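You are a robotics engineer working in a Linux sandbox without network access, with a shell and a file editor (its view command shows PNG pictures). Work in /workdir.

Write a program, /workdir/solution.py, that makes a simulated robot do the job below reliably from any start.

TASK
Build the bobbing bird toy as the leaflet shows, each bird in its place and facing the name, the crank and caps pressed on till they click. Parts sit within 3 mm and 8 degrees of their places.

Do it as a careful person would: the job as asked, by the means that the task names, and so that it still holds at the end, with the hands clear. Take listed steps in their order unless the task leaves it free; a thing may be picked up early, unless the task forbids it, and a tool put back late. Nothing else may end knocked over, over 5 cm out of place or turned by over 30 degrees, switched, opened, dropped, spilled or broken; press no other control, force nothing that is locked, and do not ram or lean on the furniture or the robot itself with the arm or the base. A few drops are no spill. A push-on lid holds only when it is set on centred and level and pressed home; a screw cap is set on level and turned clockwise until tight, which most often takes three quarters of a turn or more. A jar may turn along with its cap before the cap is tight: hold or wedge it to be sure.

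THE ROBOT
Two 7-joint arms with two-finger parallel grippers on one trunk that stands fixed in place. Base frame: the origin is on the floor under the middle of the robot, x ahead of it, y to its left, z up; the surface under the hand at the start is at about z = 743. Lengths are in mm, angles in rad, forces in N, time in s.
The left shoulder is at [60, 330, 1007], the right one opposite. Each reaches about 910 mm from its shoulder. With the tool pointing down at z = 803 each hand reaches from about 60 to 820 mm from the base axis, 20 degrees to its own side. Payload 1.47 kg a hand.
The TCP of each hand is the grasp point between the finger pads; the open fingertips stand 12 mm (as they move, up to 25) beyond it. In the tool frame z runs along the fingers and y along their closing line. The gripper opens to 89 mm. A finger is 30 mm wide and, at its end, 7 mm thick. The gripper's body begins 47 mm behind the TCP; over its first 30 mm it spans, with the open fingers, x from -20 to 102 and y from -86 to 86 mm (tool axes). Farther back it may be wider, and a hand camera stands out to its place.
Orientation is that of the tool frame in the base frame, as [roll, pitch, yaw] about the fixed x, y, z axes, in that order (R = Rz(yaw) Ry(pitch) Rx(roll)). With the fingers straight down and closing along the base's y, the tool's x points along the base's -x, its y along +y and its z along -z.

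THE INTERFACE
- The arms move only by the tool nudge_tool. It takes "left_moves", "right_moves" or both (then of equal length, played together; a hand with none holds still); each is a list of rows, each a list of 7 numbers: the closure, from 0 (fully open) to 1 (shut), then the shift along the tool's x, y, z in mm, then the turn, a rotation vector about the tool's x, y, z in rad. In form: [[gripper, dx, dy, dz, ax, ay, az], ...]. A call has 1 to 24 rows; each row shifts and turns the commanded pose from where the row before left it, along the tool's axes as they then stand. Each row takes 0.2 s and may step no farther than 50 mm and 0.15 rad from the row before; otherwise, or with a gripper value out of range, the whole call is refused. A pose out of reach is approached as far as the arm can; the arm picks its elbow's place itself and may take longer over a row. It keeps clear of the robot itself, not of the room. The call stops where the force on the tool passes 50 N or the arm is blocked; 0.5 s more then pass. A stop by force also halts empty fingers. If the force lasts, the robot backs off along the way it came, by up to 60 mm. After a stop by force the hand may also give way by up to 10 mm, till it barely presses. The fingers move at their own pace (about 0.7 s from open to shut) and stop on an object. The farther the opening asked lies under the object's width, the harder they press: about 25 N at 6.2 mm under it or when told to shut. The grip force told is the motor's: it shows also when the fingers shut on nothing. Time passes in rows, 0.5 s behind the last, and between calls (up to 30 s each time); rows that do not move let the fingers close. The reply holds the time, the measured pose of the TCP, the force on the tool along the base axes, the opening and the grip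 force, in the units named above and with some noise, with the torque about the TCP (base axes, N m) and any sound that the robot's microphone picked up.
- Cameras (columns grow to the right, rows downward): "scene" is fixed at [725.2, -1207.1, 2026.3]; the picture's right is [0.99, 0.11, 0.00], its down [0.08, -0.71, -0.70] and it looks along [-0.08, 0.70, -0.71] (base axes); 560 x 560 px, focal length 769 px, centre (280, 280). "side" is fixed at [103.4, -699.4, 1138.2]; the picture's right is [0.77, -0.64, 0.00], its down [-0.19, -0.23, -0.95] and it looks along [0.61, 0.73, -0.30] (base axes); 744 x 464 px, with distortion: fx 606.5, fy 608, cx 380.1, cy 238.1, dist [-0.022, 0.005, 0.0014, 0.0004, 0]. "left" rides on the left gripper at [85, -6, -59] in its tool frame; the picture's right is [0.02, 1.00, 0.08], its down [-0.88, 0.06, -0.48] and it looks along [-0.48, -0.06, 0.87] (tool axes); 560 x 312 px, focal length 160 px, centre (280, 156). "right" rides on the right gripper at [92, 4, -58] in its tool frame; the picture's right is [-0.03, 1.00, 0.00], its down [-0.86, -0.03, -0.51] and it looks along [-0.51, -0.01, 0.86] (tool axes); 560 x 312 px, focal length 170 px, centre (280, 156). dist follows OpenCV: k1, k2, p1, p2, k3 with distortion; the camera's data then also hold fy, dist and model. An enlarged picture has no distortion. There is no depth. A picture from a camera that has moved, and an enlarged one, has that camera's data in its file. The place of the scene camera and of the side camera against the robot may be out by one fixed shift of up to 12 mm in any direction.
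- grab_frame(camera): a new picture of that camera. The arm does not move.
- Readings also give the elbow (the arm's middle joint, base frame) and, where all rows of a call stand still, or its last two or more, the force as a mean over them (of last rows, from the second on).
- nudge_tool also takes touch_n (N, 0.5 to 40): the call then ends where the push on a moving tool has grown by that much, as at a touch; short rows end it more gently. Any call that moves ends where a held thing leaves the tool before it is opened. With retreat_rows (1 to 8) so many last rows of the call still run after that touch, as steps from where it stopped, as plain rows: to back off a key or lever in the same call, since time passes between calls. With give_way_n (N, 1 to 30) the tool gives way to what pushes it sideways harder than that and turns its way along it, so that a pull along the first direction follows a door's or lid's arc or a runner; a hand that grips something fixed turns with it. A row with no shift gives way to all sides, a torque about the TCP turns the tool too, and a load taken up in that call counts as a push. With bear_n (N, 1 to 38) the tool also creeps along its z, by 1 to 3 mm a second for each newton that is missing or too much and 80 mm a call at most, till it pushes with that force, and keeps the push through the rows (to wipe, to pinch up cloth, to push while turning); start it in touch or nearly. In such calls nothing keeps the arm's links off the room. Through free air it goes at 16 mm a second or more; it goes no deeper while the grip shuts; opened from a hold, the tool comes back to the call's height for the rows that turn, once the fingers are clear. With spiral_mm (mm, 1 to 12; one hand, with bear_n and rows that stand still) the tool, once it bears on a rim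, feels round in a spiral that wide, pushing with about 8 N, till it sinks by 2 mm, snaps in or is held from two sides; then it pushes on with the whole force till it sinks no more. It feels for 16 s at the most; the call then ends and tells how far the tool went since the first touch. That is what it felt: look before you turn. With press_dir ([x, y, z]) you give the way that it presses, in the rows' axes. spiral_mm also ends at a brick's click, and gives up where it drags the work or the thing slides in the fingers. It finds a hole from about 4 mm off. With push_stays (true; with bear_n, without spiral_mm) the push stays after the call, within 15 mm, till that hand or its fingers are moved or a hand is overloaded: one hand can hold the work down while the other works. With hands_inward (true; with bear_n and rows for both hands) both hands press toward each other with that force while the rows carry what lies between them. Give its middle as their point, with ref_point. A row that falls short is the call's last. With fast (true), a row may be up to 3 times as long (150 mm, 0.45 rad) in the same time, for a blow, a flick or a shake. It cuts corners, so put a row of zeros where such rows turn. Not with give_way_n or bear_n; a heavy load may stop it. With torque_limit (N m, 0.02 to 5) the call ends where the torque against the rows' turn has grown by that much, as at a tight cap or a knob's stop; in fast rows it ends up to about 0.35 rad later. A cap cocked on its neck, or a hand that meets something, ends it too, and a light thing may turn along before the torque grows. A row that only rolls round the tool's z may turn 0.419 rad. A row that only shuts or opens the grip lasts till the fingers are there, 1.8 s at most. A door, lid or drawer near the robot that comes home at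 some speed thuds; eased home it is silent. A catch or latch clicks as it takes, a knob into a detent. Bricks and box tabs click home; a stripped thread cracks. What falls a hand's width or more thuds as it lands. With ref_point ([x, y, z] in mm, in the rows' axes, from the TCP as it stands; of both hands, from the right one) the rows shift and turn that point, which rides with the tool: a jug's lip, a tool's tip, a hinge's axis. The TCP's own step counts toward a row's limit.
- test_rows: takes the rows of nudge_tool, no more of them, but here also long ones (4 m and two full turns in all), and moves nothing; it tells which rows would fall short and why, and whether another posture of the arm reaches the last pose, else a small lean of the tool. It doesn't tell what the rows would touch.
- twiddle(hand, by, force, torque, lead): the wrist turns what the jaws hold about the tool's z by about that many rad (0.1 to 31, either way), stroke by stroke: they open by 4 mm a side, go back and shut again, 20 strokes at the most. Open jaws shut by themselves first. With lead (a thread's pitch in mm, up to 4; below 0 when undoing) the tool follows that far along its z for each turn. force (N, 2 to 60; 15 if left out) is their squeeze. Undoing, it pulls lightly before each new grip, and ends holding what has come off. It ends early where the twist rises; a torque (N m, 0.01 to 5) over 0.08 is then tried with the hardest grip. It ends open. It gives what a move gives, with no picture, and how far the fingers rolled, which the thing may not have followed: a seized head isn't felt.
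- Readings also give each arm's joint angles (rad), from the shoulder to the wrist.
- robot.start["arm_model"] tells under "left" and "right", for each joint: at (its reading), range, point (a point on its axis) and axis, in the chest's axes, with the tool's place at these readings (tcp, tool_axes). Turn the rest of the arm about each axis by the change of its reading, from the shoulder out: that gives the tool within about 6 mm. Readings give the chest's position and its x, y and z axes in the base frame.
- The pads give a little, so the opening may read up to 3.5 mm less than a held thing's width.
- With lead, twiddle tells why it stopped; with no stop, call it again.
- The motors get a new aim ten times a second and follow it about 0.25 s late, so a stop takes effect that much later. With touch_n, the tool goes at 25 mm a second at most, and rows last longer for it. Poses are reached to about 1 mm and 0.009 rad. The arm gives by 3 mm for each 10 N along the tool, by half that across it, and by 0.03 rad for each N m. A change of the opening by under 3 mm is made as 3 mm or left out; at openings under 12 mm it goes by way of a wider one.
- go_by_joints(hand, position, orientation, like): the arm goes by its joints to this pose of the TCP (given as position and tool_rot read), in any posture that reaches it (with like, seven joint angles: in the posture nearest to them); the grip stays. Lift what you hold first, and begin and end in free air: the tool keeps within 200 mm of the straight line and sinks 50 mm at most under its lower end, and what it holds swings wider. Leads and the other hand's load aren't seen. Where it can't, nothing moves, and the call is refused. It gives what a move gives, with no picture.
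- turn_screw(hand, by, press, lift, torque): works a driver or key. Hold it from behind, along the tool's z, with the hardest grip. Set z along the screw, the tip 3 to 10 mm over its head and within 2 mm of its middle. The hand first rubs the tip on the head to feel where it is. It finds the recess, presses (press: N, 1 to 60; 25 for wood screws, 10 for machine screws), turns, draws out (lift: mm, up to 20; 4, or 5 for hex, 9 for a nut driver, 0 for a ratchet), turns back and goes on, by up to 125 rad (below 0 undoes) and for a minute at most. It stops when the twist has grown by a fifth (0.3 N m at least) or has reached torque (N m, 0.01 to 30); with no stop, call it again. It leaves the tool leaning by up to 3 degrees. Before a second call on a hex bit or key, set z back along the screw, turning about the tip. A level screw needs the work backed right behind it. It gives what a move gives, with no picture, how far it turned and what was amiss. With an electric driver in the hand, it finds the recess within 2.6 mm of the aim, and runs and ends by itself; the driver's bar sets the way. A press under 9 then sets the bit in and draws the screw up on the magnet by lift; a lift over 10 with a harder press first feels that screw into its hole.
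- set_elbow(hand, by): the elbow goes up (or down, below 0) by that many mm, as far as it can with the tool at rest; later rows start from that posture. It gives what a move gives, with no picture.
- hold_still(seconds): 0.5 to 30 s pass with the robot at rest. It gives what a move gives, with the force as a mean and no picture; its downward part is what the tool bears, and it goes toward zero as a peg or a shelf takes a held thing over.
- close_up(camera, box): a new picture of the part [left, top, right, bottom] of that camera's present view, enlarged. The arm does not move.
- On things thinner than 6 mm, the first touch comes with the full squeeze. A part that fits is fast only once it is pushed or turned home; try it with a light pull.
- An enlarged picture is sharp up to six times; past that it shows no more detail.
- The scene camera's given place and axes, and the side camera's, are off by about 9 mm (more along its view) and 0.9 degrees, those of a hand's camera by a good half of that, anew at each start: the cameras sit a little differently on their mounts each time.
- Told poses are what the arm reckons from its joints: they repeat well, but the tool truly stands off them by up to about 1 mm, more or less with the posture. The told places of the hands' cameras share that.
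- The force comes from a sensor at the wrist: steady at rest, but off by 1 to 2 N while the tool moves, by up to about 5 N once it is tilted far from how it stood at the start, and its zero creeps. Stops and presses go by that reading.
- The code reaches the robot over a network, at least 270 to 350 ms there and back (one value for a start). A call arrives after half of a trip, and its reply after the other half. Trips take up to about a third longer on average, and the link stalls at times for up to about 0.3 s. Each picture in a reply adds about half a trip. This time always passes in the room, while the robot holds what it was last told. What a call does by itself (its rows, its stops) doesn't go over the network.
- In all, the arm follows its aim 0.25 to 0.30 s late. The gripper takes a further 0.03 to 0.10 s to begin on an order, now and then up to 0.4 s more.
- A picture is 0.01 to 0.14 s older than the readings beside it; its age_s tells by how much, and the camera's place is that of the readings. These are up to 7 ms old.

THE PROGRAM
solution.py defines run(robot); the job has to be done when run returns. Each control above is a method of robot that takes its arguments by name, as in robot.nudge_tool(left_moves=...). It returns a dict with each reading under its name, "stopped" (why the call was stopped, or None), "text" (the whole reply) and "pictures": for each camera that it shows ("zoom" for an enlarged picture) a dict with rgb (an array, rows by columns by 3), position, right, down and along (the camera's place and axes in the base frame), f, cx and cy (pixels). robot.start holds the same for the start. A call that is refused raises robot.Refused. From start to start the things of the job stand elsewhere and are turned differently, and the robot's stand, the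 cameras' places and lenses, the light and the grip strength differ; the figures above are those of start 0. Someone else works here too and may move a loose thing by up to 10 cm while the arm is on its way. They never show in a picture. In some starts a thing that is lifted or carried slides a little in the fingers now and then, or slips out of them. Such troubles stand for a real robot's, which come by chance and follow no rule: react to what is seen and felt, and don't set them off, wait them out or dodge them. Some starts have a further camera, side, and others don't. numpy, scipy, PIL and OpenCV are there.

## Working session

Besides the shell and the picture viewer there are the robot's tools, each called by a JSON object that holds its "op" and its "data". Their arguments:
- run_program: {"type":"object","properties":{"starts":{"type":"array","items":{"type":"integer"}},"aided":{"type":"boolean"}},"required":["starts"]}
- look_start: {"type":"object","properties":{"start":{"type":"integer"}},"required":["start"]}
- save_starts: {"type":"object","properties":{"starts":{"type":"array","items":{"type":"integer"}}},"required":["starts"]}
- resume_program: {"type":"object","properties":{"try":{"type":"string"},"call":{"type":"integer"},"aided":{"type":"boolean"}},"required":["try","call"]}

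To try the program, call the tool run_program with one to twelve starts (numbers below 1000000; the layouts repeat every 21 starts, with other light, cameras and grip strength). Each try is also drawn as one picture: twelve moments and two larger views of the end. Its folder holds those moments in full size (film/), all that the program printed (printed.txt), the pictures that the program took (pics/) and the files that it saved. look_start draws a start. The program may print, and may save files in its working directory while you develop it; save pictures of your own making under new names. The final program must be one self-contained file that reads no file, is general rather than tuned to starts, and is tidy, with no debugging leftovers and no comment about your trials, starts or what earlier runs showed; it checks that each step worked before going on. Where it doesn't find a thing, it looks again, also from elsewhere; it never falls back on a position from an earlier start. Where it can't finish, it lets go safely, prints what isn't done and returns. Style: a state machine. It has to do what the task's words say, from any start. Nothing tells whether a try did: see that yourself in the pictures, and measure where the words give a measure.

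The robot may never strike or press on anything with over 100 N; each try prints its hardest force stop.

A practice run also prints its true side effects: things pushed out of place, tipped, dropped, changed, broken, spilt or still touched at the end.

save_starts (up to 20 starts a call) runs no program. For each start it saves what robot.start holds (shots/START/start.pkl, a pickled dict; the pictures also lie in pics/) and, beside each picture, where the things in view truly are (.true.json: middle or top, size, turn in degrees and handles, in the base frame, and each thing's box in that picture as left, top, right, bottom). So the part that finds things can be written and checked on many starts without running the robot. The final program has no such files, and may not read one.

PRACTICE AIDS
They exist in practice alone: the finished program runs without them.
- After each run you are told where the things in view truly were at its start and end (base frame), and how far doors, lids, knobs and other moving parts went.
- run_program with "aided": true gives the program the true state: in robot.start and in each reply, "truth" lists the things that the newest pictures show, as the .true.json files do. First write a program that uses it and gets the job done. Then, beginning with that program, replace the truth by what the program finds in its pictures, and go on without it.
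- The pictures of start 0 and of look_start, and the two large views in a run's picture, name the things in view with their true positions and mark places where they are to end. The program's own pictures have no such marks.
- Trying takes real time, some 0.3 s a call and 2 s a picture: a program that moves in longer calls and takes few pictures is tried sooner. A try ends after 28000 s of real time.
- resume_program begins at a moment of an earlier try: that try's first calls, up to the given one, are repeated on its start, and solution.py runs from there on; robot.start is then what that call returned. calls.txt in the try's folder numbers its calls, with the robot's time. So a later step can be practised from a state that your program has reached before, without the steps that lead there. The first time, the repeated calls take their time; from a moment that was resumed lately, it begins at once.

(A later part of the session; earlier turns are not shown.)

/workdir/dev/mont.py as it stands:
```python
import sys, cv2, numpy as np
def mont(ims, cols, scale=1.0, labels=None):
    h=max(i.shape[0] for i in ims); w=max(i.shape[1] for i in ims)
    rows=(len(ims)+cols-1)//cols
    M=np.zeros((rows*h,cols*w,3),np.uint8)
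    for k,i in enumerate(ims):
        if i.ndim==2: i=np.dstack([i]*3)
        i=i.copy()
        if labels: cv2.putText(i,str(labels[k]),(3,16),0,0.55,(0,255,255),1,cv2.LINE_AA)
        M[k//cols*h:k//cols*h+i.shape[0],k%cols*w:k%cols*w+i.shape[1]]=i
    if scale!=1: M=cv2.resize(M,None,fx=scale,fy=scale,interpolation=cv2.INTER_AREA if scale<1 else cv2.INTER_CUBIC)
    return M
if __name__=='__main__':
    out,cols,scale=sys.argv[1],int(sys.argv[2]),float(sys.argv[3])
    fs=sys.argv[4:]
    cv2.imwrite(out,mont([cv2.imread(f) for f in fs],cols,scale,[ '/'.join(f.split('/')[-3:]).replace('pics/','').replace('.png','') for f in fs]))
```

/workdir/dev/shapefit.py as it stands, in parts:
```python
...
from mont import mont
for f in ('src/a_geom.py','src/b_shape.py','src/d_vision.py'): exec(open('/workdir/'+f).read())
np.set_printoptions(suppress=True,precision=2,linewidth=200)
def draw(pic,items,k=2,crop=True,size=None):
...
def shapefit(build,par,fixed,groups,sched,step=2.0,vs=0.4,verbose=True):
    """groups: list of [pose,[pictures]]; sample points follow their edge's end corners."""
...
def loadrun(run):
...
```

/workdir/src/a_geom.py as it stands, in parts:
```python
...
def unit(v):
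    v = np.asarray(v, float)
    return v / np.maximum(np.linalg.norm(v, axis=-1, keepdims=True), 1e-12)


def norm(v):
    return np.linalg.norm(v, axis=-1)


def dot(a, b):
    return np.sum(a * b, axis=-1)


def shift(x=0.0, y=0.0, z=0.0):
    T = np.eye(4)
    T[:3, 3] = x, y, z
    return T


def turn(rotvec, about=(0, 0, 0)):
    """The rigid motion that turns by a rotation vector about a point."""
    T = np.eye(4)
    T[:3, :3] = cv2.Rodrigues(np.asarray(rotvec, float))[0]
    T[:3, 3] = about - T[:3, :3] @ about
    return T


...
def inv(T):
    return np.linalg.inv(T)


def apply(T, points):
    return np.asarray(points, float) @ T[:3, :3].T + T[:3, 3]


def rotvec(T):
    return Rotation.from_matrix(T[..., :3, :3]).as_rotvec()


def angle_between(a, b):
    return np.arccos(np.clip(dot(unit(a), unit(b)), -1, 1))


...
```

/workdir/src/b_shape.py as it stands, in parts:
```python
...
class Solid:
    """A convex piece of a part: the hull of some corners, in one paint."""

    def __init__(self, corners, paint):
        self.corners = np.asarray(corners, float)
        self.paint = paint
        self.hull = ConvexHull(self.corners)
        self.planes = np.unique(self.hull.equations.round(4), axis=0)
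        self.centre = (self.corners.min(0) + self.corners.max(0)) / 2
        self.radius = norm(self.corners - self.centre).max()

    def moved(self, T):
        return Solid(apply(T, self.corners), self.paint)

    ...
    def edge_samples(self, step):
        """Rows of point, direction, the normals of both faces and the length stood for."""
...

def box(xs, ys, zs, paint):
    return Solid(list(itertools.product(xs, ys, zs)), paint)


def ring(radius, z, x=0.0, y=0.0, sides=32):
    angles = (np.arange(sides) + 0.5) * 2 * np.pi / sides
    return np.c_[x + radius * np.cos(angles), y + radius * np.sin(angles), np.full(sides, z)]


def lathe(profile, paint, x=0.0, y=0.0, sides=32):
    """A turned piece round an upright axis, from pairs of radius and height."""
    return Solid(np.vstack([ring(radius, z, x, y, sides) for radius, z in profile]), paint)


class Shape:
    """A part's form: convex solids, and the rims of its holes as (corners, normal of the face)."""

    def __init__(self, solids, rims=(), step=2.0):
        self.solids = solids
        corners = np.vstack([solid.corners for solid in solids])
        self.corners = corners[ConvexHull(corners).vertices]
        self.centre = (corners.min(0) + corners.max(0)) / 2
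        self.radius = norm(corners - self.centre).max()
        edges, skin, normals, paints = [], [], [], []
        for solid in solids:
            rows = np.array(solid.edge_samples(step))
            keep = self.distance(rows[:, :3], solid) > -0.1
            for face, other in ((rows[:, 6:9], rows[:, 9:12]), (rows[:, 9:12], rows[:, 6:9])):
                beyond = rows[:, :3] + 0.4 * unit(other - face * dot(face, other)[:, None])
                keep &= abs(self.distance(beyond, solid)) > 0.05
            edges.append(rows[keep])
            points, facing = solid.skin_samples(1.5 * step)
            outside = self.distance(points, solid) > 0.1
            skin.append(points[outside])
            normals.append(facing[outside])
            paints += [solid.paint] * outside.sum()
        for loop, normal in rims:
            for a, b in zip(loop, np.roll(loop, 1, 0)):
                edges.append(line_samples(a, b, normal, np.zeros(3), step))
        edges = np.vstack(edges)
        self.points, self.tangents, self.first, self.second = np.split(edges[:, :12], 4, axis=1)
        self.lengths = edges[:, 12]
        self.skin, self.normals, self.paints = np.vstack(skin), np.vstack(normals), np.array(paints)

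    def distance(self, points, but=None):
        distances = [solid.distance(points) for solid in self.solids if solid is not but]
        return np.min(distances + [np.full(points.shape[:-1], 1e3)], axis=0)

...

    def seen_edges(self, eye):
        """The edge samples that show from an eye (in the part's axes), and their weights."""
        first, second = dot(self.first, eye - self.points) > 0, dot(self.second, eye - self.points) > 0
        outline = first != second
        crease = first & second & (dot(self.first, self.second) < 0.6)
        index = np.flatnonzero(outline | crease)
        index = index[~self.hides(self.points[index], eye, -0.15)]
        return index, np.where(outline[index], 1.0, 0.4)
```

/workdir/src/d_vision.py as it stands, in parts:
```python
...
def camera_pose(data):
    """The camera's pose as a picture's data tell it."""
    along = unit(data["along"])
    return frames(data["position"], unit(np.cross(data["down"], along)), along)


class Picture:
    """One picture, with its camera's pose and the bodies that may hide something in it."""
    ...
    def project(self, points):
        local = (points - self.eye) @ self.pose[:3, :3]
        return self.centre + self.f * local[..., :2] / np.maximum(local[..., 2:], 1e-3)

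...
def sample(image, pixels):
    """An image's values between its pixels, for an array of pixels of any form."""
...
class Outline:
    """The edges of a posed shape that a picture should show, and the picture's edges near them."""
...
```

View /workdir/v/a.png

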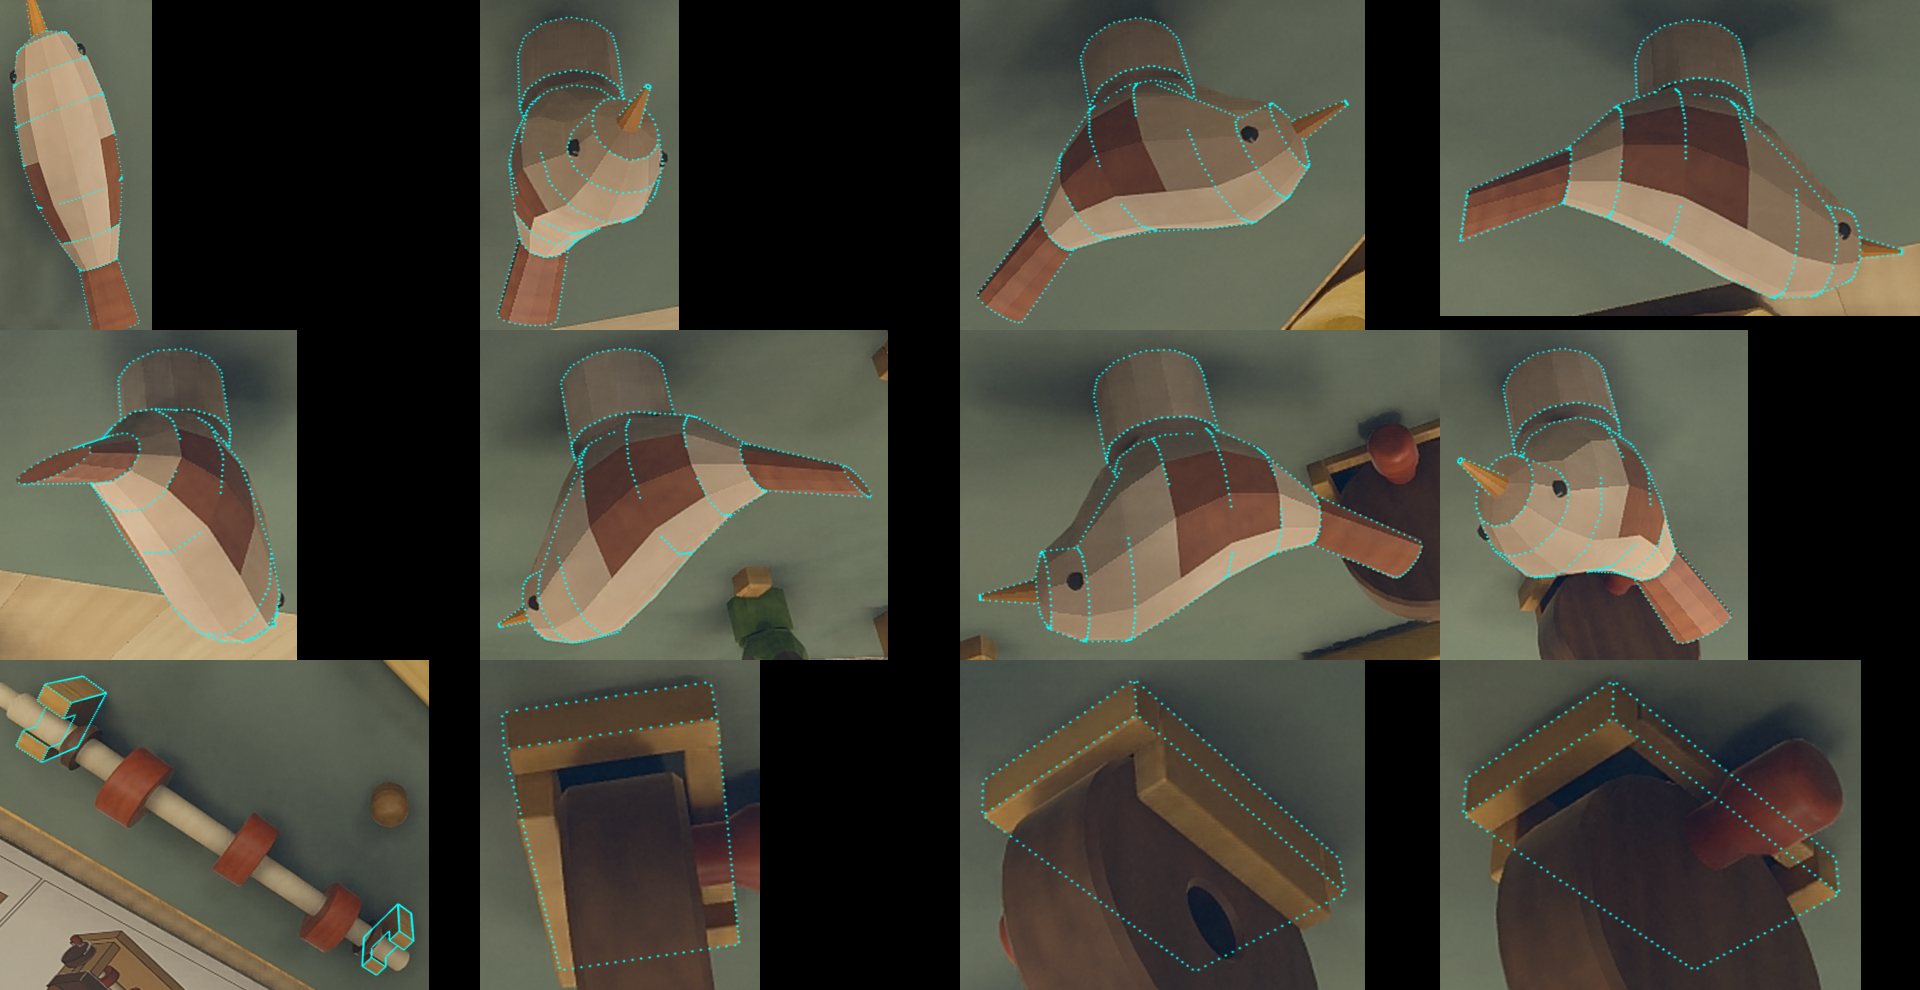

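View /workdir/v/b.png

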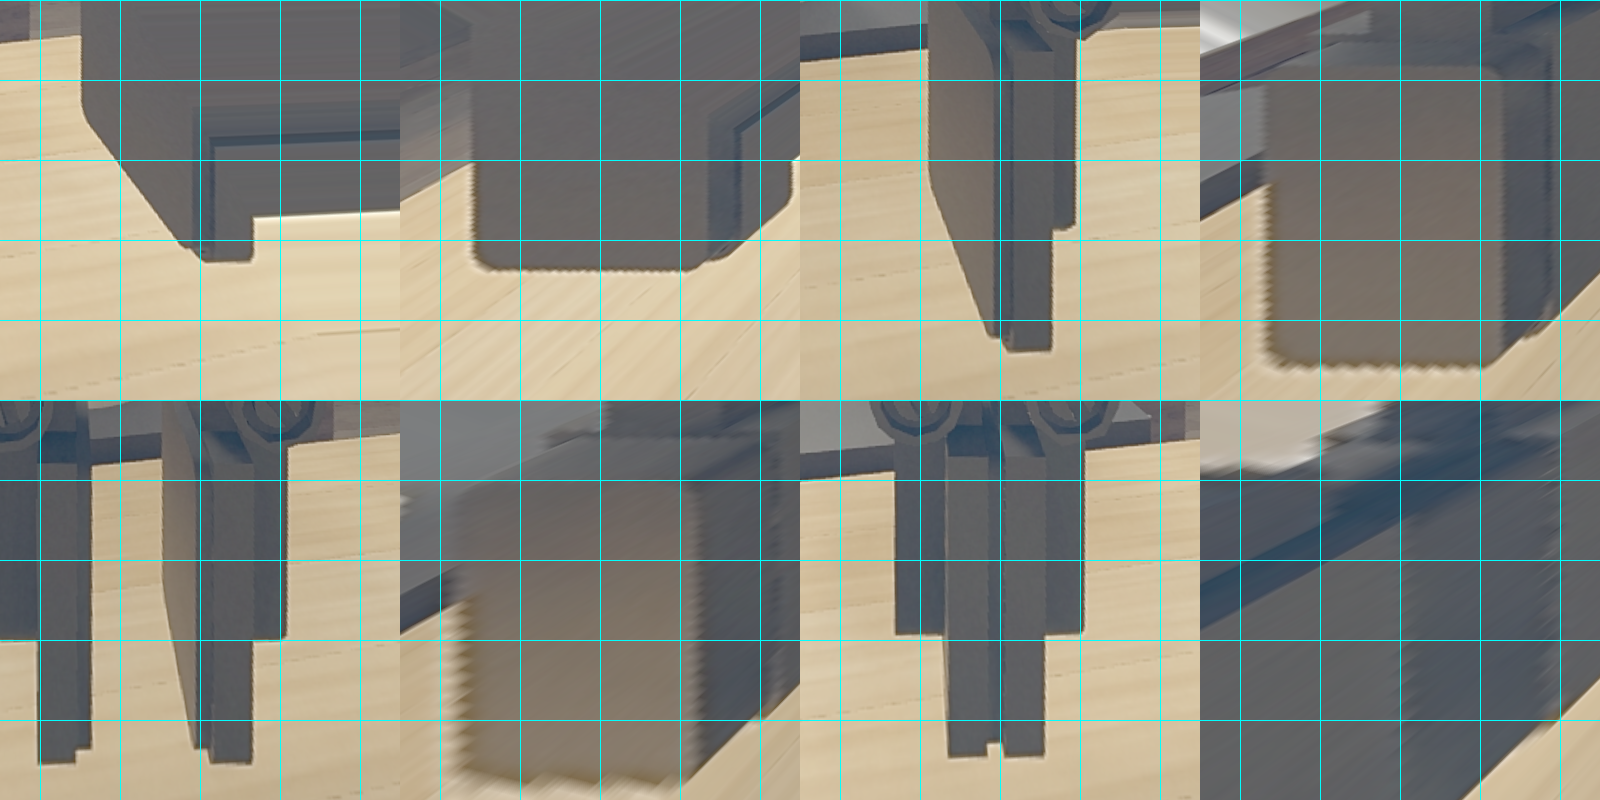

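```bash
cd /workdir && python3 - <<'E'
s=open('src/b_shape.py').read()
old=s[s.index("            rows = np.array(solid.edge_samples(step))"):s.index("            points, facing = solid.skin_samples")]
s=s.replace(old,"            edges.append(self.open_edges(solid, step))\n")
s=s.replace('''    def distance(self, points, but=None):''','''    def open_edges(self, solid, step):
        """A solid's edges that are not buried; where it joins another, that one's face carries on."""
        rows = np.array(solid.edge_samples(step))
        rows = rows[self.distance(rows[:, :3], solid) > -0.1]
        points, faces = rows[:, :3], (rows[:, 6:9].copy(), rows[:, 9:12].copy())
        for column, (joint, face) in ((6, faces), (9, faces[::-1])):
            cosine = dot(face, joint)[:, None]
            within = points - 0.4 * unit(face - joint * cosine) + 0.05 * joint
            beyond = points + 0.4 * unit(joint - face * cosine)
            for other in self.solids:
                if other is not solid:
                    buried = other.distance(within) < 0
                    nearest = (beyond[buried] @ other.planes[:, :3].T + other.planes[:, 3]).argmax(1)
                    rows[buried, column:column + 3] = other.planes[nearest, :3]
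        return rows

    def distance(self, points, but=None):''')
s=s.replace('''class Shape:
    """A part's form: convex solids, and the rims of its holes as (corners, normal of the face)."""

    def __init__(self, solids, rims=(), step=2.0):
        self.solids = solids
''','''class Bulk:
    """The room that some solids take up."""

    def __init__(self, solids):
        self.solids = solids

    def distance(self, points, but=None):
        distances = [solid.distance(points) for solid in self.solids if solid is not but]
        return np.min(distances + [np.full(points.shape[:-1], 1e3)], axis=0)

    def hides(self, points, eye, margin):
        return np.any([solid.hides(points, eye, margin) for solid in self.solids], axis=0)


class Shape(Bulk):
    """A form to be seen: convex solids, and the rims of holes as (corners, normal of the face)."""

    def __init__(self, solids, rims=(), step=2.0, scale=1.0):
        solids = [Solid(solid.corners * scale, solid.paint) for solid in solids]
        rims = [(loop * scale, normal) for loop, normal in rims]
        super().__init__(solids)
        self.sketches = {}
''')
a=s.index("    def distance(self, points, but=None):",s.index("class Shape")); b=s.index("    def seen_edges")
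s=s[:a]+s[b:]
s=s.replace('def box(xs, ys, zs, paint):','def box(xs, ys, zs, paint=None):').replace("def __init__(self, corners, paint):","def __init__(self, corners, paint=None):")
open('src/b_shape.py','w').write(s)
E
cat > src/c_parts.py <<'E'

# --------------------------------------------------------------------------- the kit
# Sizes in mm; the whole kit may be some percent larger or smaller, which is measured.
# Toy axes: x along the frame toward the crank, y from the name toward the pins, z up.

BOARD_HALF, BOARD_THICKNESS = np.array([157.0, 353.5]), 11.5
POST_INNER, POST_OUTER, POST_HALF, POST_TOP = 76.14, 89.88, 29.28, 69.8
PIN_X, PIN_Y, PIN_TOP = 82.95, 19.5, 98.3
SHAFT_RADIUS, SHAFT_Z, SHOULDER, STUB_END = 5.75, 44.05, 94.64, 103.44
CAM_PITCH, CAM_RADIUS, CAM_THROW = 48.82, 15.31, 2.92
CAM_PHASES = np.radians([90, 210, 330])
DECK_HALF, DECK_HEIGHT = np.array([92.5, 27.1]), 17.2
CRANK_RADIUS, CRANK_THICKNESS = 19.44, 12.68
CAP_RADIUS, CAP_HEIGHT = 8.62, 19.35
ROD_HALF, ROD_LENGTH = 4.89, 58.4
BIRD_HALF, SOCKET_DEPTH = 11.6, 12.0


def frame_shape(scale):
    plate = [(1.4, 1.4, 1.45), (0, 1.4, 2.85), (1.4, 0, 2.85), (0, 1.4, 14.2), (1.4, 0, 14.2), (1.4, 1.4, 15.6)]
    solids = [Solid([(a * (97.36 - dx), b * (41.26 - dy), z)
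                     for a in (-1, 1) for b in (-1, 1) for dx, dy, z in plate], "wood")]
    prong = [(POST_HALF, 15.6), (POST_HALF, POST_TOP), (8.64, POST_TOP), (6.31, 64.4), (6.31, 15.6)]
    for end in (-1, 1):
        xs = (end * POST_INNER, end * POST_OUTER)
        solids.append(box(xs, (-8, 8), (15.6, SHAFT_Z - SHAFT_RADIUS), "wood"))
        solids += [Solid([(x, side * y, z) for x in xs for y, z in prong], "wood") for side in (-1, 1)]
        solids.append(lathe([(3.9, POST_TOP), (3.9, PIN_TOP - 1.3), (2.6, PIN_TOP)], "pale", end * PIN_X, PIN_Y, 20))
    return Shape(solids, (), 3.0, scale)


def shaft_shape(scale):
    """Along z, the stub for the crank at its upper end."""
    solids = [lathe([(4.75, -95.64), (SHAFT_RADIUS, -SHOULDER), (SHAFT_RADIUS, SHOULDER)], "pale", sides=20),
              lathe([(3.68, SHOULDER), (3.68, STUB_END - 1), (2.68, STUB_END)], "pale", sides=16)]
    solids += [lathe([(9.4, end * 69.81), (9.4, end * 74.27)], "dark", sides=24) for end in (-1, 1)]
    for z, phase in zip((-CAM_PITCH, 0, CAM_PITCH), CAM_PHASES):
        solids.append(lathe([(CAM_RADIUS, z - 6.65), (CAM_RADIUS, z + 6.65)], "red",
                            CAM_THROW * np.cos(phase), CAM_THROW * np.sin(phase)))
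    return Shape(solids, (), 2.5, scale)


def deck_shape(scale):
    rims = []
    for z, normal in ((0, -Z), (DECK_HEIGHT, Z)):
        rims += [(ring(5.26 * 2 ** 0.5, z, x, 0, 4), normal) for x in (-CAM_PITCH, 0, CAM_PITCH)]
        rims += [(ring(4.22, z, x, PIN_Y, 20), normal) for x in (-PIN_X, PIN_X)]
    return Shape([box(*np.outer(DECK_HALF, (-1, 1)), (0, DECK_HEIGHT), "dark")], rims, 2.0, scale)


def crank_shape(scale):
    """The hole faces -z; the knob stands toward -y."""
    radius, thick = CRANK_RADIUS, CRANK_THICKNESS
    solids = [lathe([(radius - 1, 0), (radius, 1), (radius, thick - 1), (radius - 1, thick)], "dark", sides=48),
              lathe([(2.9, thick), (3.1, 16.5)], "red", 0, -12.6, 16),
              lathe([(3.1, 16.5), (4.77, 19.8), (4.77, 26.9), (3.6, 28.1)], "red", 0, -12.6, 20)]
    return Shape(solids, [(ring(4.3, 0, sides=16), -Z)], 1.5, scale)


def cap_shape(scale):
    profile = [(CAP_RADIUS, 0), (CAP_RADIUS, 11.24), (7.44, 15), (4.66, 17.8), (2, CAP_HEIGHT)]
    return Shape([lathe(profile, "brown")], [(ring(4.3, 0, sides=16), -Z)], 1.0, scale)


def rod_shape(scale):
    wide, narrow = ROD_HALF * 2 ** 0.5, (ROD_HALF - 1.16) * 2 ** 0.5
    profile = [(narrow, 0), (wide, 1.17), (wide, ROD_LENGTH - 1.17), (narrow, ROD_LENGTH)]
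    return Shape([lathe(profile, "pale", sides=4)], (), 1.2, scale)


def bird_shape(scale, paint):
    """The beak points along -y. Sections are given as place, height, half width and half height."""
    def loft(sections, colour):
        angles = np.arange(12) * np.pi / 6
        rings = [np.c_[a * np.cos(angles), np.full(12, y), z + b * np.sin(angles)] for y, z, a, b in sections]
        return [Solid(np.vstack(pair), colour) for pair in zip(rings, rings[1:])]

    beak = [(-34.1, 38.75, 0.4, 0.4), (-25.3, 38.75, 1.85, 1.95)]
    body = [(-25.3, 39.0, 2.3, 2.8), (-24.0, 38.65, 5.54, 6.27), (-18.7, 39.0, 8.12, 8.3), (-11.8, 35.6, 10.4, 12.8),
            (-4.0, 28.4, 11.7, 16.7), (5.9, 25.3, 11.4, 14.4), (15.4, 26.3, 8.44, 9.87), (23.3, 30.3, 5.27, 4.28)]
    tail = [body[-1], (38.75, 40.1, 6.5, 1.74)]
    socket = lathe([(10.2, 0), (10.2, 14.2), (8.5, 16)], paint, sides=24)
    return Shape(loft(beak, "wood") + loft(body, paint) + loft(tail, "brown") + [socket], (), 1.5, scale)


def mat_shape(scale):
    corners = np.array([(-1, -1, 0), (1, -1, 0), (1, 1, 0), (-1, 1, 0)]) * [*(BOARD_HALF - 2.5), 0]
    return Shape([Solid(np.vstack([corners, (0, 0, -1)]), "mat")], (), 8.0, scale)


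def fixtures_shape(scale):
    """What is built onto the board (x away from the robot): rod block, shaft rests, crank tray, pegs."""
    solids = [box((58, 87), (172, 314), (0, 15.6), "wood"), box((-89, -50), (-214, -192), (0, 7), "wood")]
    for y in (-84.5, 85.5):
        solids += [box(xs, (y - 4.8, y + 4.8), (0, top), "wood")
                   for xs, top in (((73.7, 102.8), 17.5), ((73.7, 81.2), 25), ((95.3, 102.8), 25))]
    solids += [box((52, 61), (y - 4.5, y + 4.5), (0, 6), "wood") for y in (-187, -249, -311)]
    return Shape(solids, (), 2.5, scale)

E
cat > src/e_arm.py <<'E'

# --------------------------------------------------------------------------- arms

UPPER_ARM, UPPER_BEND, FOREARM, FOREARM_BEND = 297.7, 0.1773, 351.2, 0.2225
WRIST_OFFSET, TOOL_LENGTH, WIDEST_GAP = 76.0, 247.0, 88.9


def solve_joints(shoulder, tool):
    """Joint angles (elbow up, signs of the right arm) for tool poses, and how awkward each is.

    The strain is 0 well inside the arm's range and above 1 where the pose should not be asked for.
    """
    axis, x_axis = tool[..., :3, 2], tool[..., :3, 0]
    flange = tool[..., :3, 3] - TOOL_LENGTH * axis - shoulder
    hinge = unit(np.cross(Z, flange))
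    for _ in range(8):
        out = unit(np.cross(axis, hinge))
        wrist = flange - WRIST_OFFSET * out
        span = np.clip(norm(wrist), 100, UPPER_ARM + FOREARM - 0.1)
        slope = angle_between(Z, wrist)
        lean = slope - np.arccos((UPPER_ARM ** 2 + span ** 2 - FOREARM ** 2) / (2 * UPPER_ARM * span)) - UPPER_BEND
        dip = slope + np.arccos((FOREARM ** 2 + span ** 2 - UPPER_ARM ** 2) / (2 * FOREARM * span)) + FOREARM_BEND
        ahead = unit(wrist * [1, 1, 0])
        side = np.cross(Z, ahead)
        forearm = np.sin(dip)[..., None] * ahead + np.cos(dip)[..., None] * Z
        bend = np.cross(forearm, axis)
        sign = np.where(dot(bend, side) < 0, -1, 1)
        hinge, last_hinge = unit(bend) * sign[..., None], hinge
    swivel = np.arctan2(dot(np.cross(side, hinge), forearm), dot(side, hinge))
    nod = sign * angle_between(forearm, axis)
    roll = np.arctan2(dot(np.cross(out, x_axis), axis), dot(out, x_axis))
    joints = np.stack([np.arctan2(ahead[..., 1], ahead[..., 0]), lean, 0 * lean, dip - lean, swivel, nod, roll], -1)
    strain = np.max([0 * lean, (norm(wrist) - 590) / 48, (300 - norm(wrist[..., :2])) / 100, (0.6 - abs(nod)) / 0.35,
                     (abs(swivel) - 1.1) / 0.35, (abs(roll) - 2.7) / 0.32, (-nod - 1.2) / 0.3,
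                     norm(hinge - last_hinge) / 0.01], axis=0)
    return joints, strain


def arm_places(shoulder, joints):
    """The tool's pose at some joint angles, and balls (middle, radius) that enclose the arm."""
    upper = shift(*shoulder) @ turn(Z * joints[0]) @ turn(Y * joints[1]) @ turn(Z * joints[2]) @ shift(52.5, 0, 293)
    fore = upper @ turn(Y * joints[3]) @ shift(-77.5, 0, 342.5) @ turn(Z * joints[4])
    tool = fore @ turn(Y * joints[5]) @ shift(-WRIST_OFFSET, 0, TOOL_LENGTH) @ turn(Z * (joints[6] + np.pi))
    balls = [(*upper[:3, 3], 100), (*fore[:3, 3], 75)]
    balls += [(*apply(fore, (0, 0, -back)), 70) for back in (70, 140, 210, 280)]
    balls += [(*apply(tool, (0, 0, -back)), 55) for back in (165, 210, 255)]
    return tool, np.array(balls)


def fingertip(gap):
    """How far the fingertips stand beyond the TCP at an opening."""
    return np.sqrt(55.0 ** 2 - (gap / 2 - 9) ** 2) - 29.9


def hand_bulk(gap, mount):
    """The gripper at an opening, with its camera, in the tool's axes."""
    tip, half, solids = fingertip(gap), gap / 2, []
    for side in (-1, 1):
        for width, ys, zs in ((16, (0, 7), (-42, 0)), (13, (5, 12), (-42, -11)), (16, (1, 20), (-56, -38))):
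            solids.append(box((-width, width), side * (half + np.array(ys)), tip + np.array(zs)))
        links = [(half + 4, tip - 46), (half + 20, tip - 42), (half + 34, tip - 56), (64 + half / 2, -50 - half / 4),
                 (64 + half / 2, -64 - half / 4), (50, -100), (15, -80)]
        solids.append(Solid([(x, side * y, z) for x in (-16, 16) for y, z in links]))
    solids.append(Solid([(a * x, b * y, z) for a in (-1, 1) for b in (-1, 1)
                         for x, y, z in ((20, 55, -36), (38, 52, -125), (38, 40, -150))]))
    solids.append(box((-64, -30), (-22, 22), (-140, -78)))
    camera = box((-15, 15), (-15, 15), (-28, 4)).moved(mount)
    root = box((25, 40), (-8, 8), (-135, -112))
    solids += [camera, Solid(np.vstack([root.corners, (camera.corners + 2 * camera.centre) / 3]))]
    return Bulk(solids)

E
cat > dev/m_hand.py <<'E'
exec(open('/workdir/dev/shapefit.py').read())
for f in ('src/c_parts.py','src/e_arm.py'): exec(open('/workdir/'+f).read())
D,pics=loadrun('/workdir/runs/006_start4'); st=D['start']
tool=shift(*st['right_position']); tool[:3,:3]=Rotation.from_euler('xyz',st['right_tool_rot']).as_matrix()
mount=inv(tool)@camera_pose(st['pictures']['right'])
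for x in D['data'][:40:8]: print((inv(x['tool'])@arm_places([60,-330,1007],x['q'])[0])[:3,3],rotvec(inv(x['tool'])@arm_places([60,-330,1007],x['q'])[0]))
ims=[]
for p in pics('gripper'):
    im=(p.rgb[:,:,::-1]*255).astype(np.uint8).copy(); B=hand_bulk(p.x['gap'],mount); T=p.x['tool']
    fing=Shape(B.solids[:2]+B.solids[4:6]); o=Outline(p,fing,T); dark=cv2.GaussianBlur(p.lab[...,0],(0,0),2)
    px=p.project(apply(T,fing.skin[::5])); g=np.mgrid[-50:51,-50:51].reshape(2,-1).T; d=g[sample(dark,px+g[:,None]).mean(1).argmin()]
    for s in B.solids: cv2.polylines(im,[cv2.convexHull((p.project(apply(T,s.corners))+d).astype(np.int32))],True,(255,255,0),1)
    w=im.shape[1]; ims.append(cv2.resize(im[:,w//2-im.shape[0]//2:w//2+im.shape[0]//2],(440,440)))
P=[Picture(x['pic'],x['cam']) for x in D['data'] if x['tag'] in('rod','bird') and x['wide']]
F=fixtures_shape(1); B=shift(604,-70,747.2)@turn(Z*0.0028)
cv2.imwrite('/workdir/v/a.png',mont([ims[i] for i in(0,1,4,5,6,7,9,15)]+[draw(P[i],[(F,B)],k=3,size=(440,440)) for i in(5,6,9,15)],4))
E
python3 dev/m_hand.py
```

```text
[-0.42 -1.02  0.71] [0. 0. 0.]
[-0.03 -0.76 -0.21] [ 0.  0. -0.]
[-0.4  -0.09  0.  ] [-0. -0.  0.]
[-0.08 -0.19 -0.24] [-0.  0.  0.]
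[-0.   -0.29  0.75] [-0. -0. -0.]
```

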